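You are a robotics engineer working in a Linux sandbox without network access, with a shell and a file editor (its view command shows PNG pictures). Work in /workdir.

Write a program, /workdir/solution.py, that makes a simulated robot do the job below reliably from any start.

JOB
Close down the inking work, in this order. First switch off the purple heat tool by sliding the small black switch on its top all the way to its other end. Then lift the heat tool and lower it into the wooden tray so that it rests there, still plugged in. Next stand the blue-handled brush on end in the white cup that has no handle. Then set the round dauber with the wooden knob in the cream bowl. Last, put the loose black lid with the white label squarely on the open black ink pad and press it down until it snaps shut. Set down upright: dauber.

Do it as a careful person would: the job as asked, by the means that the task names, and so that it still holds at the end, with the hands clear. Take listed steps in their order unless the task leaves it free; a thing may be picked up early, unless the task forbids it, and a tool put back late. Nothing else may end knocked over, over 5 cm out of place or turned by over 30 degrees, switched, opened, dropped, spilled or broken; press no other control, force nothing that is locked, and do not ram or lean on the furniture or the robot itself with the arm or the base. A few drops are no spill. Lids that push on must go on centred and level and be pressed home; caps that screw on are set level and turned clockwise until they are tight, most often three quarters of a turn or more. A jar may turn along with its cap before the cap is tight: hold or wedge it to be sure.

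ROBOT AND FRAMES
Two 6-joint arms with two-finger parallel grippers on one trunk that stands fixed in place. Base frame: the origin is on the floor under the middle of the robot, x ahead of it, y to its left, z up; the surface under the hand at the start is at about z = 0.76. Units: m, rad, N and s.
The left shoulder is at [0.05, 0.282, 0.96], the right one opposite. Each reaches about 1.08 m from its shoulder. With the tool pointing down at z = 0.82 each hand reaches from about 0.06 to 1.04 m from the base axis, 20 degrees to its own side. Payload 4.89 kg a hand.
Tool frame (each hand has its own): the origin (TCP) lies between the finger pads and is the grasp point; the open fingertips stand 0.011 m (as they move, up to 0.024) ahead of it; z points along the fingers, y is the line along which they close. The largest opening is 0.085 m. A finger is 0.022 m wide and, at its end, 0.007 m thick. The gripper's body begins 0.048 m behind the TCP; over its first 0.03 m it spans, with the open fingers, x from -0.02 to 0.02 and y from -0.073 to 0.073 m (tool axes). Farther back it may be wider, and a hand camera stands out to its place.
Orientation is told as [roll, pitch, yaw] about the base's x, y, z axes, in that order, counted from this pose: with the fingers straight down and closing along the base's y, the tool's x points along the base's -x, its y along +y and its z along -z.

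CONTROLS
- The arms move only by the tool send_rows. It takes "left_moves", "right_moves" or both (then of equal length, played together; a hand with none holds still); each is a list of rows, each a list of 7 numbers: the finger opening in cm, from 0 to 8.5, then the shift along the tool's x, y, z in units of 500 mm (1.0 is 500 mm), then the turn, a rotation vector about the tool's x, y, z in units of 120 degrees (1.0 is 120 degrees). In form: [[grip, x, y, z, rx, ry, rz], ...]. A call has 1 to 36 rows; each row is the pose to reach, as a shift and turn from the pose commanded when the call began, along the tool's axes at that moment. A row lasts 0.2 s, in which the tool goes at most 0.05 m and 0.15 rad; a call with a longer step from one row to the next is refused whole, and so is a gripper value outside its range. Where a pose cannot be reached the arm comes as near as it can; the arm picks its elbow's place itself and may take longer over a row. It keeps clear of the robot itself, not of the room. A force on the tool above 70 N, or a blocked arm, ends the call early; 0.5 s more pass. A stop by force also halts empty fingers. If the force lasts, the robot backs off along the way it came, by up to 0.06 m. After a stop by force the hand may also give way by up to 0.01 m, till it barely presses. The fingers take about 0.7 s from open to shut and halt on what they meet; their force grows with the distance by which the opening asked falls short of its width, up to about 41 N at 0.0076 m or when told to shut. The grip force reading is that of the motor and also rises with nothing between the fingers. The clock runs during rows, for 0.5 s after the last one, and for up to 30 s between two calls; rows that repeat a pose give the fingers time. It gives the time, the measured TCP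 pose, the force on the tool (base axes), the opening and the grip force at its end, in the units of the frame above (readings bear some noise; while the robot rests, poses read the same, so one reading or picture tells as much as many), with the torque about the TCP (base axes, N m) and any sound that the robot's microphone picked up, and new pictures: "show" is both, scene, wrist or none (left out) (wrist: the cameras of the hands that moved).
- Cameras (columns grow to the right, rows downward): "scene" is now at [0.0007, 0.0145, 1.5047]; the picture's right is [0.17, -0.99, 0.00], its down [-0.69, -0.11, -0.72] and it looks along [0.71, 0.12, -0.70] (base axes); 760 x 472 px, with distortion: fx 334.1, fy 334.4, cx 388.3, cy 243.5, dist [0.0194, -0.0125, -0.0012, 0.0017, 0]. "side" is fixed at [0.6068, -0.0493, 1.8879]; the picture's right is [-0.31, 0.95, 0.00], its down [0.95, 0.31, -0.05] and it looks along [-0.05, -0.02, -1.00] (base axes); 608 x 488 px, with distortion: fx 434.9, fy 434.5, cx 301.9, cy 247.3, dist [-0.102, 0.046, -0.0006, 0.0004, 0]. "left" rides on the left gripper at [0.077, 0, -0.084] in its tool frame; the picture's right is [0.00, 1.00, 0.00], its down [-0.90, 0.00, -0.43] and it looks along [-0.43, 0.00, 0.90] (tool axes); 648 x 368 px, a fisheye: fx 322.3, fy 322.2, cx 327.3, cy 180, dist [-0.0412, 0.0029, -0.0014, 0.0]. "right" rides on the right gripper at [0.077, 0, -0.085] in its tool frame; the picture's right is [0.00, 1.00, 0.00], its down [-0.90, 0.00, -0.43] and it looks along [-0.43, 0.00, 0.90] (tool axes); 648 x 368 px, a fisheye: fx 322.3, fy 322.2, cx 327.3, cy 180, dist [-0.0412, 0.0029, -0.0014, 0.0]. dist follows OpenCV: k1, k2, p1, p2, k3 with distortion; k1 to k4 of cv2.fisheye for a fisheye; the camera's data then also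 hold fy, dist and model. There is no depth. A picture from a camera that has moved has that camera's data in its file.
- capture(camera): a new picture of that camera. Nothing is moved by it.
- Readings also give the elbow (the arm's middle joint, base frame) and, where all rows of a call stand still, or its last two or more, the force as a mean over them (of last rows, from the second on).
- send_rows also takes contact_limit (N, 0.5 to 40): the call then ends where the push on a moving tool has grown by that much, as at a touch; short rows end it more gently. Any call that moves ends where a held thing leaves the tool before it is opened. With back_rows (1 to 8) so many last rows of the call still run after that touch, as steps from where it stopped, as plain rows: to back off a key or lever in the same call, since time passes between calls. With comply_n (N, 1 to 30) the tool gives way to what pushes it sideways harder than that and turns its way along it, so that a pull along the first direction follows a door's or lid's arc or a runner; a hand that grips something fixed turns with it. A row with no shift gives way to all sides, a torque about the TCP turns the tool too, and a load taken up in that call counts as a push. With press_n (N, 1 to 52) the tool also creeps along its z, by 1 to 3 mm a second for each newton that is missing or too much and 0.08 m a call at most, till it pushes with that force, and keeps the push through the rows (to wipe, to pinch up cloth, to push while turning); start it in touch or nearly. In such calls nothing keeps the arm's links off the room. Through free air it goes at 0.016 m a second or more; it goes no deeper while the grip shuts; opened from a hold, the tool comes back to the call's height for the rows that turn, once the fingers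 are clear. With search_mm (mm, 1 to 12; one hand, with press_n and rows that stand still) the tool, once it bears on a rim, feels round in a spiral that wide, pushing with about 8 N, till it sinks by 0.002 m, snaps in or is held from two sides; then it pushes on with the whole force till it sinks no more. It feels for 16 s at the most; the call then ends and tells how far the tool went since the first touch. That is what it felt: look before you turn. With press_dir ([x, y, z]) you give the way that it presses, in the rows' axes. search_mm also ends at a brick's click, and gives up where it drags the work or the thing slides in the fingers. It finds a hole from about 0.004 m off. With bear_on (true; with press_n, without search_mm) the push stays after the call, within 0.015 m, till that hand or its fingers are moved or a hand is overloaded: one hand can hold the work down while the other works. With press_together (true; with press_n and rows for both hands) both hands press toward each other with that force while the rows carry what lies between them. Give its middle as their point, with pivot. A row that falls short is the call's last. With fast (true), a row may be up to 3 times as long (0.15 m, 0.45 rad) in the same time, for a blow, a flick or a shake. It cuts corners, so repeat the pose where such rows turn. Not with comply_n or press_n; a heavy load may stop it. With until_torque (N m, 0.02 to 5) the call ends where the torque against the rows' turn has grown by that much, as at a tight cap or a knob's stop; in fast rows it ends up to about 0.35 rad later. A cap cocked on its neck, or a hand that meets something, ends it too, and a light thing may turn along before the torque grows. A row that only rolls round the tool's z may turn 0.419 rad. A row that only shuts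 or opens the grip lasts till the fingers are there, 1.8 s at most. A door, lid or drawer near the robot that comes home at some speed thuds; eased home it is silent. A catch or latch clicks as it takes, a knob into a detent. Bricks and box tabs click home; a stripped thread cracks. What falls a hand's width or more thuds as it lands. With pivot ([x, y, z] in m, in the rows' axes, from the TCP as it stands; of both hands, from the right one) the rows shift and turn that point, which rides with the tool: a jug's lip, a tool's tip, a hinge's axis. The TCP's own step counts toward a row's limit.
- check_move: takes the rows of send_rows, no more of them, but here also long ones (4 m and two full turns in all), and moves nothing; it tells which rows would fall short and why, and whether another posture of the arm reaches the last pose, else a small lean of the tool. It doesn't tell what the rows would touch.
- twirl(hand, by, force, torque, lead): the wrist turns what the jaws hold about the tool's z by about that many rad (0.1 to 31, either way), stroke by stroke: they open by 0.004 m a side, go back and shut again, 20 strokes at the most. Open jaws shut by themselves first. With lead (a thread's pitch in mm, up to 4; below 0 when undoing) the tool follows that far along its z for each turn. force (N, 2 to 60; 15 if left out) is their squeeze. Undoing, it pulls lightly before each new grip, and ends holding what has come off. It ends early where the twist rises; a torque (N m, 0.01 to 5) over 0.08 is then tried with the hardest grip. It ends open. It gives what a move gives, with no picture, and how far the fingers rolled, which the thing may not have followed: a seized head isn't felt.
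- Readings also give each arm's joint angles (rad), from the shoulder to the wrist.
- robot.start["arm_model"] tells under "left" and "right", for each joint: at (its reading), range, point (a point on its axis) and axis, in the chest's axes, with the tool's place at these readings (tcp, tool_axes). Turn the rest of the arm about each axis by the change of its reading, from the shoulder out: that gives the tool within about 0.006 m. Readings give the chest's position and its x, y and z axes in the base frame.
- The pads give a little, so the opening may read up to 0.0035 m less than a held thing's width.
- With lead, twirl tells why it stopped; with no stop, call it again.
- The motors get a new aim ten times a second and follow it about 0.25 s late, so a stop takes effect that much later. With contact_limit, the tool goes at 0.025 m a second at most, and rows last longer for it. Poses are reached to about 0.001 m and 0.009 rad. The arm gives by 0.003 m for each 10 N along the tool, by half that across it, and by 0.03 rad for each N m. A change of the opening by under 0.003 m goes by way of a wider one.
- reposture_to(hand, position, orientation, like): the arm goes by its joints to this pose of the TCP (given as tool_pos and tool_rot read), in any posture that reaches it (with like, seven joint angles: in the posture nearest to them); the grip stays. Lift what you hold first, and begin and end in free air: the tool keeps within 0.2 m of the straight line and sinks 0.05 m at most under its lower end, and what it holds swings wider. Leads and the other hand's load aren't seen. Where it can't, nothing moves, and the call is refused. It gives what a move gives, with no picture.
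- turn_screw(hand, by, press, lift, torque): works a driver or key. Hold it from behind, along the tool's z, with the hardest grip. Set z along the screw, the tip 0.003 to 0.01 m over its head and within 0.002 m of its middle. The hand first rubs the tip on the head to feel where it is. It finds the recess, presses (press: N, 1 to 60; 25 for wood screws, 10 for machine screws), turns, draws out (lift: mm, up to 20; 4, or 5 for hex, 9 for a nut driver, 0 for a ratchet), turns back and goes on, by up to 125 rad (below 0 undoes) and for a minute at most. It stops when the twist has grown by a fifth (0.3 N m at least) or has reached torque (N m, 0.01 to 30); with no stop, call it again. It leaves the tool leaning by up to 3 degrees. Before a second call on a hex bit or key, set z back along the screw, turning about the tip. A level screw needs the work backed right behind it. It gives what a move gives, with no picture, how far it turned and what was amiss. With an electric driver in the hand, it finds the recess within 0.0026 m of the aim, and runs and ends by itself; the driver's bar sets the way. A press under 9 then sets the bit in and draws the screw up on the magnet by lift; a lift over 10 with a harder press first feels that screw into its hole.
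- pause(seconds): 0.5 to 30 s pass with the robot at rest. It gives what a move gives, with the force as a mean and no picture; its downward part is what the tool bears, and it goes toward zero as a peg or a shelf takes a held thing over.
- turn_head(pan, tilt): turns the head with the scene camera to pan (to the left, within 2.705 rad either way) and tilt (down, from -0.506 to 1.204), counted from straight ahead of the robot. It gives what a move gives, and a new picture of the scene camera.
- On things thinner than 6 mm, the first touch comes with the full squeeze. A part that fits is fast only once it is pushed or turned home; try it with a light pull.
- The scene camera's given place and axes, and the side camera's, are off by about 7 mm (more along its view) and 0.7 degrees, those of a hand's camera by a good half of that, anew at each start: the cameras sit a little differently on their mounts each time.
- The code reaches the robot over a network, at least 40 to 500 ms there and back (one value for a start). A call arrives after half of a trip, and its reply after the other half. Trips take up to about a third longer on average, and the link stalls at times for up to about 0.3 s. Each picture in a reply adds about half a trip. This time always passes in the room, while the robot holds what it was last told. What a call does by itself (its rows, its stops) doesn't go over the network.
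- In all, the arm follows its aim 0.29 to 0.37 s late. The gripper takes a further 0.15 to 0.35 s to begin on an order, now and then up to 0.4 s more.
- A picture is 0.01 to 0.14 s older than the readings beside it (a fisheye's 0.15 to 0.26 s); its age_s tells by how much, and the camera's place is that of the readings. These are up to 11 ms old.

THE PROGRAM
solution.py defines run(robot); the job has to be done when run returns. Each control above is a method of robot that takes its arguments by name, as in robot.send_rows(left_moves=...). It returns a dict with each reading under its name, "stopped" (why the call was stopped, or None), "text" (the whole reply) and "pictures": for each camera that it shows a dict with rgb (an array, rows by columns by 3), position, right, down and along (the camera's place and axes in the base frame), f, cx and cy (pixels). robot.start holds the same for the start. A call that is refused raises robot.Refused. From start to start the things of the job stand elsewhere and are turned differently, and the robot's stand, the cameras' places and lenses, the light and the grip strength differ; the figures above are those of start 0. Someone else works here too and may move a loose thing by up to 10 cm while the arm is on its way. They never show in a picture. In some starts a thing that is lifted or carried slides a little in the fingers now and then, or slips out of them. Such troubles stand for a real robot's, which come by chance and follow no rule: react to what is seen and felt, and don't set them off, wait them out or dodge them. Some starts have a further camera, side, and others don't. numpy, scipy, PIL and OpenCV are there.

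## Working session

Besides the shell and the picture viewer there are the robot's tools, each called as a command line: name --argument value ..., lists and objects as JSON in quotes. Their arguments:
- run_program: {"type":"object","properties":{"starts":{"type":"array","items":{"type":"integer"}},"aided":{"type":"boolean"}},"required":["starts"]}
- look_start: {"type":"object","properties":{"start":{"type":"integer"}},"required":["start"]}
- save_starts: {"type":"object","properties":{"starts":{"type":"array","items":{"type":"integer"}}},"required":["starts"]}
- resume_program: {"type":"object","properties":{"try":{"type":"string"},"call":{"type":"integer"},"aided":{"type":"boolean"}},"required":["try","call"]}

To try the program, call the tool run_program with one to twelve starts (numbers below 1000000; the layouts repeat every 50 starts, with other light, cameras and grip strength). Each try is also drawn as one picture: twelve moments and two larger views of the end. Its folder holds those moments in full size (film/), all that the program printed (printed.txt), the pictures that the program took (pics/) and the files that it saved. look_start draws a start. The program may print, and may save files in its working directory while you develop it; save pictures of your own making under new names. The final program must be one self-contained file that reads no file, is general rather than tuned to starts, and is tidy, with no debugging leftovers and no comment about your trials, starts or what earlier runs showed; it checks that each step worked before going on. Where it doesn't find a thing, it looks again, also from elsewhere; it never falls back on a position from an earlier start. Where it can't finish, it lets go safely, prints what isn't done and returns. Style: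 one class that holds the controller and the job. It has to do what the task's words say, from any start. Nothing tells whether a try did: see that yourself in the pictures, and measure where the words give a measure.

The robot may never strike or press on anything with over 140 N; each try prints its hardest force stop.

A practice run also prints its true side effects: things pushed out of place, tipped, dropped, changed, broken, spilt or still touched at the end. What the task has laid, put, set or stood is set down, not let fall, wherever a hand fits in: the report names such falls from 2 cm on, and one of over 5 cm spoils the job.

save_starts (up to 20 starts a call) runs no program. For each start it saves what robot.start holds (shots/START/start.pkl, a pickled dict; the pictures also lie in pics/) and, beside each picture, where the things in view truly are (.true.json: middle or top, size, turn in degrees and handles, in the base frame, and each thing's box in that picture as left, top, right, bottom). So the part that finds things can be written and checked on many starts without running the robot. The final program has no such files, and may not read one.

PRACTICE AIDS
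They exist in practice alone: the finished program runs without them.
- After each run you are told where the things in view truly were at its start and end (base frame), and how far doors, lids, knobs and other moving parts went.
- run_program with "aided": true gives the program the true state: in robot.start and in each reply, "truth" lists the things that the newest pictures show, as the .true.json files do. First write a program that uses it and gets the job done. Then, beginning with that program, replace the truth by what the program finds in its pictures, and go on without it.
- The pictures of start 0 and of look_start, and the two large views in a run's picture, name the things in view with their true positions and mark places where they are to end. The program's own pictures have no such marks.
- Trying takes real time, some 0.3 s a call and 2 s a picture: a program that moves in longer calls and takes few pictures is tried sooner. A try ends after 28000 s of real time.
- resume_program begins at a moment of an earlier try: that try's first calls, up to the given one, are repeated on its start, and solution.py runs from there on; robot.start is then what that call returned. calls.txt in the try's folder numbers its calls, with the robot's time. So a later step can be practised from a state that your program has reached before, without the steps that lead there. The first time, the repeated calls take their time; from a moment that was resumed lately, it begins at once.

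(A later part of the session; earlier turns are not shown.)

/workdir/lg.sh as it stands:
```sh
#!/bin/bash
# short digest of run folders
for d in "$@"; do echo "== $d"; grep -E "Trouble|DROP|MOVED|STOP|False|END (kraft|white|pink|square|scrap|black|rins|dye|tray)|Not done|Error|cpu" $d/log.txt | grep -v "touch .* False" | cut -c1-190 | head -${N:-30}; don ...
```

run_program --starts '[109,112,113,115,120,125]' --aided true

```text
start 109: the program ran to its end; ended at 882 s after 450 calls; force stops 0; side effects: heat tool tipped; picture: runs/029_start109/film.png
truly, at the start (base frame, m): heat tool switch middle [0.815, -0.288, 0.82], slid to 0.012 (shut 0.0, open 0.012); heat tool middle [0.815, -0.287, 0.788], turned -104.0 degrees; tray for finished cards middle [0.568, -0.228, 0.772], turned 128.0 degrees; wash brush middle [0.556, 0.129, 0.765], turned 172.0 degrees; rinsing cup middle [0.481, 0.03, 0.8], turned 109.0 degrees; ink dauber middle [0.86, 0.141, 0.814], turned -90.0 degrees; dye bowl middle [0.504, 0.335, 0.782], turned 123.0 degrees; black ink pad middle [0.86, 0.141, 0.771], turned -74.0 degrees; white tag middle [0.74, -0.31, 0.76], turned -96.0 degrees; kraft backing card middle [0.735, -0.45, 0.76], turned -86.0 degrees; heat tool cord middle [0.642, -0.498, 0.765]; heat tool plug middle [0.895, -0.523, 0.835], turned 180.0 degrees; square acrylic block middle [0.752, 0.128, 0.77], turned -77.0 degrees; ink pad lid middle [0.77, -0.09, 0.766], turned -90.0 degrees; long lettering stamp middle [0.752, 0.128, 0.764], turned 103.0 degrees; wooden stamp middle [0.95, -0.195, 0.772], turned -10.0 degrees
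truly, at the end (base frame, m): heat tool switch middle [0.61, -0.191, 0.795], slid to 0.0051 (shut 0.0, open 0.012); heat tool middle [0.578, -0.196, 0.794], turned -68.0 degrees; tray for finished cards middle [0.592, -0.205, 0.772], turned 113.0 degrees; wash brush middle [0.556, 0.129, 0.765], turned 172.0 degrees; rinsing cup middle [0.481, 0.03, 0.8], turned 109.0 degrees; ink dauber middle [0.86, 0.141, 0.814], turned -90.0 degrees; dye bowl middle [0.504, 0.335, 0.782], turned 123.0 degrees; black ink pad middle [0.86, 0.141, 0.771], turned -74.0 degrees; heat tool cord middle [0.618, -0.519, 0.757]
truly, parts that move: heat tool switch slides from 0 (shut) to 12 (open) mm: 12 at the start, -0 to 12 on the way, 5.1 at the end

start 112: the program ran to its end; ended at 351 s after 166 calls; force stops 0; side effects: none; picture: runs/029_start112/film.png
truly, at the start (base frame, m): heat tool switch middle [0.76, -0.326, 0.82], slid to 0.012 (shut 0.0, open 0.012); heat tool middle [0.76, -0.325, 0.788], turned -102.0 degrees; tray for finished cards middle [0.486, -0.184, 0.772], turned -14.0 degrees; wash brush middle [0.45, 0.189, 0.765], turned 10.0 degrees; rinsing cup middle [0.583, 0.032, 0.8], turned -96.0 degrees; ink dauber middle [0.81, 0.191, 0.814], turned -90.0 degrees; dye bowl middle [0.586, 0.38, 0.782], turned -22.0 degrees; black ink pad middle [0.81, 0.191, 0.771], turned -74.0 degrees; white tag middle [0.69, -0.26, 0.76], turned -96.0 degrees; heat tool cord middle [0.59, -0.466, 0.765]; square acrylic block middle [0.702, 0.178, 0.77], turned -77.0 degrees; long lettering stamp middle [0.702, 0.178, 0.764], turned 103.0 degrees; kraft backing card middle [0.685, -0.4, 0.76], turned -86.0 degrees
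truly, at the end (base frame, m): heat tool switch middle [0.486, -0.185, 0.828], slid to 0.0005 (shut 0.0, open 0.012); heat tool middle [0.474, -0.182, 0.796], turned -13.0 degrees; tray for finished cards middle [0.485, -0.184, 0.772], turned -14.0 degrees; wash brush middle [0.45, 0.189, 0.765], turned 10.0 degrees; rinsing cup middle [0.583, 0.032, 0.8], turned -96.0 degrees; ink dauber middle [0.81, 0.191, 0.814], turned -90.0 degrees; dye bowl middle [0.586, 0.38, 0.782], turned -22.0 degrees; black ink pad middle [0.81, 0.191, 0.771], turned -74.0 degrees; heat tool cord middle [0.586, -0.413, 0.766]
truly, parts that move: heat tool switch slides from 0 (shut) to 12 (open) mm: 12 at the start, -0 to 12 on the way, 0.5 at the end

start 113: the program ran to its end; ended at 399 s after 170 calls; force stops 0; side effects: none; picture: runs/029_start113/film.png
truly, at the start (base frame, m): heat tool switch middle [0.84, -0.31, 0.82], slid to 0.012 (shut 0.0, open 0.012); heat tool middle [0.839, -0.309, 0.788], turned -77.0 degrees; tray for finished cards middle [0.556, -0.145, 0.772], turned -27.0 degrees; wash brush middle [0.474, 0.143, 0.765], turned 125.0 degrees; rinsing cup middle [0.626, 0.184, 0.8], turned 76.0 degrees; ink dauber middle [0.86, 0.191, 0.814], turned -90.0 degrees; dye bowl middle [0.518, 0.435, 0.782], turned 171.0 degrees; black ink pad middle [0.86, 0.191, 0.771], turned -74.0 degrees; white tag middle [0.74, -0.26, 0.76], turned -96.0 degrees; heat tool cord middle [0.662, -0.454, 0.765]; kraft backing card middle [0.735, -0.4, 0.76], turned -86.0 degrees; square acrylic block middle [0.752, 0.178, 0.77], turned -77.0 degrees; long lettering stamp middle [0.752, 0.178, 0.764], turned 103.0 degrees; ink pad lid middle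 [0.77, -0.04, 0.766], turned -90.0 degrees; heat tool plug middle [0.895, -0.473, 0.835], turned 180.0 degrees
truly, at the end (base frame, m): heat tool switch middle [0.561, -0.149, 0.826], slid to 0.0 (shut 0.0, open 0.012); heat tool middle [0.549, -0.142, 0.794], turned -27.0 degrees; tray for finished cards middle [0.555, -0.145, 0.772], turned -27.0 degrees; wash brush middle [0.474, 0.143, 0.765], turned 125.0 degrees; rinsing cup middle [0.626, 0.184, 0.8], turned 76.0 degrees; ink dauber middle [0.86, 0.191, 0.814], turned -90.0 degrees; dye bowl middle [0.518, 0.435, 0.782], turned 171.0 degrees; black ink pad middle [0.86, 0.191, 0.771], turned -74.0 degrees; heat tool cord middle [0.607, -0.419, 0.765]
truly, parts that move: heat tool switch slides from 0 (shut) to 12 (open) mm: 12 at the start, -0 to 12 on the way, 0 at the end

start 115: the program ran to its end; ended at 348 s after 190 calls; force stops 0; side effects: none; picture: runs/029_start115/film.png
truly, at the start (base frame, m): heat tool switch middle [0.749, -0.332, 0.82], slid to 0.012 (shut 0.0, open 0.012); heat tool middle [0.749, -0.331, 0.788], turned -105.0 degrees; tray for finished cards middle [0.58, -0.23, 0.772], turned -90.0 degrees; wash brush middle [0.467, 0.032, 0.765], turned -23.0 degrees; rinsing cup middle [0.435, -0.077, 0.8], turned -102.0 degrees; ink dauber middle [0.81, 0.141, 0.814], turned -90.0 degrees; dye bowl middle [0.534, 0.355, 0.782], turned 130.0 degrees; black ink pad middle [0.81, 0.141, 0.771], turned -74.0 degrees; white tag middle [0.69, -0.31, 0.76], turned -96.0 degrees; kraft backing card middle [0.685, -0.45, 0.76], turned -86.0 degrees; heat tool cord middle [0.585, -0.508, 0.765]; heat tool plug middle [0.845, -0.523, 0.835], turned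 180.0 degrees; square acrylic block middle [0.702, 0.128, 0.77], turned -77.0 degrees; long lettering stamp middle [0.702, 0.128, 0.764], turned 103.0 degrees; ink pad lid middle [0.72, -0.09, 0.766], turned -90.0 degrees
truly, at the end (base frame, m): heat tool switch middle [0.539, -0.227, 0.828], slid to 0.0 (shut 0.0, open 0.012); heat tool middle [0.545, -0.215, 0.796], turned -101.0 degrees; tray for finished cards middle [0.545, -0.224, 0.772], turned -101.0 degrees; wash brush middle [0.467, 0.032, 0.765], turned -23.0 degrees; rinsing cup middle [0.435, -0.077, 0.8], turned -102.0 degrees; ink dauber middle [0.81, 0.141, 0.814], turned -90.0 degrees; dye bowl middle [0.534, 0.355, 0.782], turned 130.0 degrees; black ink pad middle [0.81, 0.141, 0.771], turned -74.0 degrees; heat tool cord middle [0.532, -0.487, 0.766]
truly, parts that move: heat tool switch slides from 0 (shut) to 12 (open) mm: 12 at the start, -0 to 12 on the way, 0 at the end

start 120: the program ran to its end; ended at 461 s after 219 calls; force stops 0; side effects: none; picture: runs/029_start120/film.png
truly, at the start (base frame, m): heat tool switch middle [0.777, -0.223, 0.82], slid to 0.012 (shut 0.0, open 0.012); heat tool middle [0.776, -0.223, 0.788], turned -9.0 degrees; tray for finished cards middle [0.591, -0.128, 0.772], turned 91.0 degrees; wash brush middle [0.584, 0.187, 0.765], turned -142.0 degrees; rinsing cup middle [0.62, 0.057, 0.8], turned -90.0 degrees; ink dauber middle [0.86, 0.191, 0.814], turned -90.0 degrees; dye bowl middle [0.646, 0.43, 0.782], turned -58.0 degrees; black ink pad middle [0.86, 0.191, 0.771], turned -74.0 degrees; square acrylic block middle [0.752, 0.178, 0.77], turned -77.0 degrees; long lettering stamp middle [0.752, 0.178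, 0.764], turned 103.0 degrees; white tag middle [0.74, -0.26, 0.76], turned -96.0 degrees; pink ledger card middle [0.816, 0.383, 0.763], turned -82.0 degrees; heat tool cord middle [0.707, -0.41, 0.765]
truly, at the end (base frame, m): heat tool switch middle [0.599, -0.141, 0.829], slid to 0.0 (shut 0.0, open 0.012); heat tool middle [0.598, -0.129, 0.797], turned -90.0 degrees; tray for finished cards middle [0.599, -0.141, 0.772], turned 90.0 degrees; wash brush middle [0.584, 0.187, 0.765], turned -142.0 degrees; rinsing cup middle [0.62, 0.057, 0.8], turned -90.0 degrees; ink dauber middle [0.86, 0.191, 0.814], turned -90.0 degrees; dye bowl middle [0.646, 0.43, 0.782], turned -58.0 degrees; black ink pad middle [0.86, 0.191, 0.771], turned -74.0 degrees; heat tool cord middle [0.577, -0.459, 0.766]
truly, parts that move: heat tool switch slides from 0 (shut) to 12 (open) mm: 12 at the start, -0 to 12 on the way, 0 at the end

start 125: the program ran to its end; ended at 319 s after 173 calls; force stops 0; side effects: none; picture: runs/029_start125/film.png
truly, at the start (base frame, m): heat tool switch middle [0.744, -0.215, 0.82], slid to 0.012 (shut 0.0, open 0.012); heat tool middle [0.744, -0.216, 0.788], turned 86.0 degrees; tray for finished cards middle [0.489, -0.166, 0.772], turned 162.0 degrees; wash brush middle [0.415, 0.058, 0.765], turned -59.0 degrees; rinsing cup middle [0.601, 0.005, 0.8], turned 58.0 degrees; ink dauber middle [0.81, 0.191, 0.814], turned -90.0 degrees; dye bowl middle [0.537, 0.216, 0.782], turned 79.0 degrees; black ink pad middle [0.81, 0.191, 0.771], turned -74.0 degrees; heat tool cord middle [0.664, -0.356, 0.765]; white tag middle [0.69, -0.26, 0.76], turned -96.0 degrees; kraft backing card middle [0.685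, -0.4, 0.76], turned -86.0 degrees; square acrylic block middle [0.702, 0.178, 0.77], turned -77.0 degrees; long lettering stamp middle [0.702, 0.178, 0.764], turned 103.0 degrees; heat tool plug middle [0.845, -0.473, 0.835], turned 180.0 degrees; ink pad lid middle [0.72, -0.04, 0.766], turned -90.0 degrees
truly, at the end (base frame, m): heat tool switch middle [0.498, -0.167, 0.826], slid to 0.0 (shut 0.0, open 0.012); heat tool middle [0.485, -0.164, 0.794], turned -16.0 degrees; tray for finished cards middle [0.492, -0.167, 0.772], turned 162.0 degrees; wash brush middle [0.415, 0.058, 0.765], turned -59.0 degrees; rinsing cup middle [0.601, 0.005, 0.8], turned 58.0 degrees; ink dauber middle [0.81, 0.191, 0.814], turned -90.0 degrees; dye bowl middle [0.537, 0.216, 0.782], turned 79.0 degrees; black ink pad middle [0.81, 0.191, 0.771], turned -74.0 degrees; heat tool cord middle [0.542, -0.444, 0.765]
truly, parts that move: heat tool switch slides from 0 (shut) to 12 (open) mm: 12 at the start, -0 to 12 on the way, 0 at the end
```

```bash
cd /workdir && N=16 ./lg.sh runs/029_start*
```

```text
== runs/029_start109
   22 c78 pick-descend track heat tool False 0.35 err [1.3 1.9 0. ] -0.7 tilt 0
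Trouble: the heat tool was not seen at its place.
   DROP heat tool 0.54 [ 721.5 -272.9  926.9]
   MOVED white tag [0.74, -0.31, 0.76] -96.0 -> [0.737, -0.307, 0.76] -95.0 0
   MOVED kraft backing card [0.734, -0.451, 0.76] -86.0 -> [0.737, -0.444, 0.76] -86.0 0
Trouble: injected drop.
   36 c128 lift_tool-survey track heat tool False 0.15 err [-117.9  -21.2    3. ] 118.2 tilt 88
Trouble: the heat tool was not seen at its place.
   44 c152 lift_tool-approach track heat tool False 0.5 err [ 1.2  0.  -2.9] -0.5 tilt 88
Trouble: the heat tool was not seen at its place.
   52 c176 lift_tool-approach track heat tool False 0.55 err [-20.2 -39.6  -1.9] 179.6 tilt 88
Trouble: the heat tool was not seen at its place.
   60 c200 lift_tool-approach track heat tool False 0.54 err [ 0.8  0.2 -3.3] -0.3 tilt 88
Trouble: the heat tool was not seen at its place.
   74 c250 is_in_tray-look_at track heat tool False 0.46 err [-28.   36.5  -1. ] 179.7 tilt 77
Trouble: the heat tool was not seen at its place.
== runs/029_start112
   DROP heat tool 0.37 [ 710.4 -313.4  926.3]
   MOVED kraft backing card [0.684, -0.4, 0.76] -86.0 -> [0.674, -0.406, 0.76] -83.0 0
Trouble: injected drop.
   27 c99 lift_tool-survey track heat tool False 0.17 err [56.6 77.2  0. ] 73.1 tilt 0
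Trouble: the heat tool was not seen at its place.
END kraft backing card moved 13 turned 3 [0.674, -0.406, 0.76] 0 
cpu 16 t 350.4 pics 46
== runs/029_start113
   DROP heat tool 0.83 [ 628.3 -190.   925.9]
Trouble: injected drop.
   27 c97 lift_tool-survey track heat tool False 0.22 err [ 15.8 -29.3 -12. ] 25.4 tilt 12
Trouble: the heat tool was not seen at its place.
cpu 17 t 398.9 pics 48
== runs/029_start115
   DROP heat tool 0.74 [ 663.5 -285.8  927.6]
   MOVED tray for finished cards [0.58, -0.23, 0.772] -90.0 -> [0.545, -0.225, 0.772] -101.0 0
Trouble: injected drop.
   27 c102 lift_tool-survey track heat tool False 0.15 err [-19.5 -14.3   0. ] 69.6 tilt 0
Trouble: the heat tool was not seen at its place.
   34 c123 lift_tool-survey track tray False 0.89 err [-0.7  1.  -1.4] -0.0 tilt 0
Trouble: the tray was not seen at its place.
END tray for finished cards moved 36 turned 11 [0.545, -0.224, 0.772] 0 
cpu 17 t 348.3 pics 53
== runs/029_start120
   DROP heat tool 0.69 [ 675.1 -170.4  926.7]
   MOVED tray for finished cards [0.591, -0.128, 0.772] 91.0 -> [0.597, -0.137, 0.772] 89.0 0
Trouble: injected drop.
   27 c101 lift_tool-survey track heat tool False 0.21 err [  0.9  17.1 -19. ] -13.4 tilt 12
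Trouble: the heat tool was not seen at its place.
   MOVED tray for finished cards [0.597, -0.137, 0.772] 89.0 -> [0.598, -0.141, 0.772] 89.0 0
   41 c153 is_in_tray-look_at track tray False 0.99 err [ 0.6 -1.2  0.5] 0.3 tilt 0
Trouble: the tray was not seen at its place.
END tray for finished cards moved 15 turned 1 [0.599, -0.141, 0.772] 0 
cpu 18 t 460.9 pics 60
== runs/029_start125
   DROP heat tool 0.72 [ 592.2 -175.8  926.7]
Trouble: injected drop.
   27 c100 lift_tool-survey track heat tool False 0.19 err [ 66.6  -5.  -15. ] -60.2 tilt 11
Trouble: the heat tool was not seen at its place.
cpu 16 t 319.1 pics 48
```

```bash
cd /workdir && cp main.py main_v4.py && cp main.py solution.py
```

```text
(no output)
```

run_program --starts '[150,153,154,159,162,179]'

```text
start 150: the program ran to its end; ended at 411 s after 221 calls; force stops 0; side effects: none; picture: runs/030_start150/film.png
truly, at the start (base frame, m): heat tool switch middle [0.791, -0.259, 0.82], slid to 0.012 (shut 0.0, open 0.012); heat tool middle [0.79, -0.258, 0.788], turned -27.0 degrees; tray for finished cards middle [0.563, -0.105, 0.772], turned -90.0 degrees; wash brush middle [0.419, 0.015, 0.765], turned 71.0 degrees; rinsing cup middle [0.606, 0.071, 0.8], turned -78.0 degrees; ink dauber middle [0.81, 0.241, 0.814], turned -90.0 degrees; dye bowl middle [0.48, 0.185, 0.782], turned -96.0 degrees; black ink pad middle [0.81, 0.241, 0.771], turned -74.0 degrees; square acrylic block middle [0.702, 0.228, 0.77], turned -77.0 degrees; long lettering stamp middle [0.702, 0.228, 0.764], turned 103.0 degrees; ink pad lid middle [0.72, 0.01, 0.766], turned -90.0 degrees; small monogram stamp middle [0.878, 0.201, 0.764], turned -106.0 degrees; grey pear stamp middle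 [0.89, 0.155, 0.765], turned -90.0 degrees; pink ledger card middle [0.766, 0.433, 0.763], turned -82.0 degrees; postcard lettering stamp middle [0.921, 0.253, 0.764], turned -165.0 degrees; grey key stamp middle [0.926, 0.144, 0.764], turned -90.0 degrees
truly, at the end (base frame, m): heat tool switch middle [0.562, -0.108, 0.828], slid to 0.0 (shut 0.0, open 0.012); heat tool middle [0.562, -0.095, 0.795], turned -90.0 degrees; tray for finished cards middle [0.563, -0.105, 0.772], turned -90.0 degrees; wash brush middle [0.591, 0.052, 0.838], turned -132.0 degrees; rinsing cup middle [0.606, 0.071, 0.8], turned -78.0 degrees; ink dauber middle [0.48, 0.185, 0.802], turned -90.0 degrees; dye bowl middle [0.48, 0.185, 0.782], turned -96.0 degrees; black ink pad middle [0.811, 0.241, 0.771], turned -74.0 degrees; heat tool cord middle [0.54, -0.39, 0.767]
truly, parts that move: heat tool switch slides from 0 (shut) to 12 (open) mm: 12 at the start, -0 to 12 on the way, 0 at the end
Trouble: the heat tool was not seen at its place.

start 153: the program ran to its end; ended at 470 s after 210 calls; force stops 0; side effects: none; picture: runs/030_start153/film.png
truly, at the start (base frame, m): heat tool switch middle [0.89, -0.286, 0.82], slid to 0.012 (shut 0.0, open 0.012); heat tool middle [0.89, -0.285, 0.788], turned -64.0 degrees; tray for finished cards middle [0.621, -0.082, 0.772], turned -112.0 degrees; wash brush middle [0.489, 0.015, 0.765], turned 94.0 degrees; rinsing cup middle [0.797, 0.063, 0.8], turned -97.0 degrees; ink dauber middle [0.86, 0.191, 0.814], turned -90.0 degrees; dye bowl middle [0.63, 0.465, 0.782], turned -172.0 degrees; black ink pad middle [0.86, 0.191, 0.771], turned -74.0 degrees; white tag middle [0.74, -0.26,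 0.76], turned -96.0 degrees; square acrylic block middle [0.752, 0.178, 0.77], turned -77.0 degrees; long lettering stamp middle [0.752, 0.178, 0.764], turned 103.0 degrees; heat tool cord middle [0.692, -0.44, 0.765]; kraft backing card middle [0.735, -0.4, 0.76], turned -86.0 degrees; pink ledger card middle [0.816, 0.383, 0.763], turned -82.0 degrees; ink pad lid middle [0.77, -0.04, 0.766], turned -90.0 degrees; scrap paper sheet middle [0.856, 0.422, 0.763]
truly, at the end (base frame, m): heat tool switch middle [0.62, -0.085, 0.828], slid to 0.0 (shut 0.0, open 0.012); heat tool middle [0.625, -0.073, 0.795], turned -112.0 degrees; tray for finished cards middle [0.621, -0.082, 0.772], turned -112.0 degrees; wash brush middle [0.821, 0.055, 0.839], turned -16.0 degrees; rinsing cup middle [0.797, 0.063, 0.8], turned -97.0 degrees; ink dauber middle [0.63, 0.465, 0.802], turned -45.0 degrees; dye bowl middle [0.63, 0.465, 0.782], turned -172.0 degrees; black ink pad middle [0.86, 0.191, 0.771], turned -74.0 degrees; heat tool cord middle [0.531, -0.434, 0.752]
truly, parts that move: heat tool switch slides from 0 (shut) to 12 (open) mm: 12 at the start, -0 to 12 on the way, 0 at the end

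start 154: the program ran to its end; ended at 363 s after 210 calls; force stops 0; side effects: none; picture: runs/030_start154/film.png
truly, at the start (base frame, m): heat tool switch middle [0.844, -0.248, 0.82], slid to 0.012 (shut 0.0, open 0.012); heat tool middle [0.844, -0.247, 0.788], turned -53.0 degrees; tray for finished cards middle [0.641, -0.104, 0.772], turned 83.0 degrees; wash brush middle [0.504, 0.117, 0.765], turned -25.0 degrees; rinsing cup middle [0.488, -0.02, 0.8], turned 157.0 degrees; ink dauber middle [0.859, 0.241, 0.814], turned -90.0 degrees; dye bowl middle [0.561, 0.453, 0.782], turned -161.0 degrees; black ink pad middle [0.859, 0.241, 0.771], turned -74.0 degrees; square acrylic block middle [0.752, 0.229, 0.77], turned -77.0 degrees; long lettering stamp middle [0.752, 0.229, 0.764], turned 103.0 degrees; white tag middle [0.74, -0.21, 0.76], turned -96.0 degrees
truly, at the end (base frame, m): heat tool switch middle [0.642, -0.106, 0.828], slid to 0.0 (shut 0.0, open 0.012); heat tool middle [0.643, -0.094, 0.796], turned -96.0 degrees; tray for finished cards middle [0.641, -0.103, 0.772], turned 83.0 degrees; wash brush middle [0.513, -0.034, 0.848], turned -28.0 degrees; rinsing cup middle [0.488, -0.02, 0.8], turned 157.0 degrees; ink dauber middle [0.563, 0.453, 0.802], turned -45.0 degrees; dye bowl middle [0.561, 0.453, 0.782], turned -161.0 degrees; black ink pad middle [0.859, 0.24, 0.771], turned -74.0 degrees; heat tool cord middle [0.567, -0.405, 0.762]
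truly, parts that move: heat tool switch slides from 0 (shut) to 12 (open) mm: 12 at the start, -0 to 12 on the way, 0 at the end

start 159: the program ran to its end; ended at 417 s after 233 calls; force stops 0; side effects: none; picture: runs/030_start159/film.png
truly, at the start (base frame, m): heat tool switch middle [0.815, -0.288, 0.82], slid to 0.012 (shut 0.0, open 0.012); heat tool middle [0.815, -0.287, 0.788], turned -104.0 degrees; tray for finished cards middle [0.568, -0.228, 0.772], turned 128.0 degrees; wash brush middle [0.556, 0.129, 0.765], turned 172.0 degrees; rinsing cup middle [0.481, 0.03, 0.8], turned 109.0 degrees; ink dauber middle [0.86, 0.141, 0.814], turned -90.0 degrees; dye bowl middle [0.504, 0.335, 0.782], turned 123.0 degrees; black ink pad middle [0.86, 0.141, 0.771], turned -74.0 degrees; white tag middle [0.74, -0.31, 0.76], turned -96.0 degrees; heat tool cord middle [0.642, -0.498, 0.765]; kraft backing card middle [0.735, -0.45, 0.76], turned -86.0 degrees; heat tool plug middle [0.895, -0.523, 0.835], turned 180.0 degrees; ink pad lid middle [0.77, -0.09, 0.766], turned -90.0 degrees; square acrylic block middle [0.752, 0.128, 0.77], turned -77.0 degrees; long lettering stamp middle [0.752, 0.128, 0.764], turned 103.0 degrees
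truly, at the end (base frame, m): heat tool switch middle [0.567, -0.229, 0.829], slid to 0.0 (shut 0.0, open 0.012); heat tool middle [0.559, -0.219, 0.796], turned -52.0 degrees; tray for finished cards middle [0.567, -0.228, 0.772], turned 128.0 degrees; wash brush middle [0.503, 0.021, 0.838], turned 155.0 degrees; rinsing cup middle [0.481, 0.03, 0.8], turned 109.0 degrees; ink dauber middle [0.505, 0.335, 0.802], turned -90.0 degrees; dye bowl middle [0.504, 0.335, 0.782], turned 123.0 degrees; black ink pad middle [0.86, 0.14, 0.771], turned -73.0 degrees; heat tool cord middle [0.622, -0.483, 0.766]
truly, parts that move: heat tool switch slides from 0 (shut) to 12 (open) mm: 12 at the start, -0 to 12 on the way, 0 at the end
Trouble: the heat tool was not seen at its place.

start 162: the program ran to its end; ended at 414 s after 212 calls; force stops 0; side effects: none; picture: runs/030_start162/film.png
truly, at the start (base frame, m): heat tool switch middle [0.76, -0.326, 0.82], slid to 0.012 (shut 0.0, open 0.012); heat tool middle [0.76, -0.325, 0.788], turned -102.0 degrees; tray for finished cards middle [0.486, -0.184, 0.772], turned -14.0 degrees; wash brush middle [0.45, 0.189, 0.765], turned 10.0 degrees; rinsing cup middle [0.583, 0.032, 0.8], turned -96.0 degrees; ink dauber middle [0.81, 0.191, 0.814], turned -90.0 degrees; dye bowl middle [0.586, 0.38, 0.782], turned -22.0 degrees; black ink pad middle [0.81, 0.191, 0.771], turned -74.0 degrees; white tag middle [0.69, -0.26, 0.76], turned -96.0 degrees; kraft backing card middle [0.685, -0.4, 0.76], turned -86.0 degrees; square acrylic block middle [0.702, 0.178, 0.77], turned -77.0 degrees; long lettering stamp middle [0.702, 0.178, 0.764], turned 103.0 degrees; heat tool cord middle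 [0.59, -0.466, 0.765]; heat tool plug middle [0.845, -0.473, 0.835], turned 180.0 degrees; ink pad lid middle [0.72, -0.04, 0.766], turned -90.0 degrees
truly, at the end (base frame, m): heat tool switch middle [0.485, -0.176, 0.828], slid to 0.0 (shut 0.0, open 0.012); heat tool middle [0.496, -0.184, 0.796], turned 166.0 degrees; tray for finished cards middle [0.486, -0.184, 0.772], turned -14.0 degrees; wash brush middle [0.595, 0.053, 0.838], turned 60.0 degrees; rinsing cup middle [0.583, 0.032, 0.8], turned -96.0 degrees; ink dauber middle [0.585, 0.379, 0.802], turned -90.0 degrees; dye bowl middle [0.586, 0.38, 0.782], turned -22.0 degrees; black ink pad middle [0.81, 0.19, 0.771], turned -74.0 degrees; heat tool cord middle [0.48, -0.373, 0.764]
truly, parts that move: heat tool switch slides from 0 (shut) to 12 (open) mm: 12 at the start, -0 to 12 on the way, 0 at the end

start 179: the program ran to its end; ended at 359 s after 213 calls; force stops 0; side effects: none; picture: runs/030_start179/film.png
truly, at the start (base frame, m): heat tool switch middle [0.745, -0.22, 0.82], slid to 0.012 (shut 0.0, open 0.012); heat tool middle [0.745, -0.221, 0.788], turned 87.0 degrees; tray for finished cards middle [0.459, -0.193, 0.772], turned 12.0 degrees; wash brush middle [0.418, 0.179, 0.765], turned 92.0 degrees; rinsing cup middle [0.529, 0.158, 0.8], turned 179.0 degrees; ink dauber middle [0.76, 0.191, 0.814], turned -90.0 degrees; dye bowl middle [0.494, 0.429, 0.782], turned -94.0 degrees; black ink pad middle [0.76, 0.191, 0.771], turned -74.0 degrees; white tag middle [0.64, -0.26, 0.76], turned -96.0 degrees; square acrylic block middle [0.652, 0.178, 0.77], turned -77.0 degrees; heat tool cord middle [0.637, -0.353, 0.766]; long lettering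 stamp middle [0.652, 0.178, 0.764], turned 103.0 degrees; kraft backing card middle [0.635, -0.4, 0.76], turned -86.0 degrees; ink pad lid middle [0.67, -0.04, 0.766], turned -90.0 degrees
truly, at the end (base frame, m): heat tool switch middle [0.465, -0.193, 0.826], slid to 0.0 (shut 0.0, open 0.012); heat tool middle [0.452, -0.196, 0.794], turned 13.0 degrees; tray for finished cards middle [0.459, -0.193, 0.772], turned 13.0 degrees; wash brush middle [0.552, 0.15, 0.839], turned -14.0 degrees; rinsing cup middle [0.529, 0.158, 0.8], turned 179.0 degrees; ink dauber middle [0.494, 0.428, 0.802], turned -90.0 degrees; dye bowl middle [0.494, 0.429, 0.782], turned -94.0 degrees; black ink pad middle [0.759, 0.192, 0.771], turned -74.0 degrees; heat tool cord middle [0.516, -0.422, 0.766]; kraft backing card middle [0.635, -0.4, 0.76], turned -86.0 degrees
truly, parts that move: heat tool switch slides from 0 (shut) to 12 (open) mm: 12 at the start, -0 to 12 on the way, 0 at the end
```

```bash
cd /workdir; for d in runs/030_*; do echo "== $d"; cat $d/printed.txt; done
```

```text
== runs/030_start150
Trouble: the heat tool was not seen at its place.
== runs/030_start153
== runs/030_start154
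== runs/030_start159
Trouble: the heat tool was not seen at its place.
== runs/030_start162
== runs/030_start179
```

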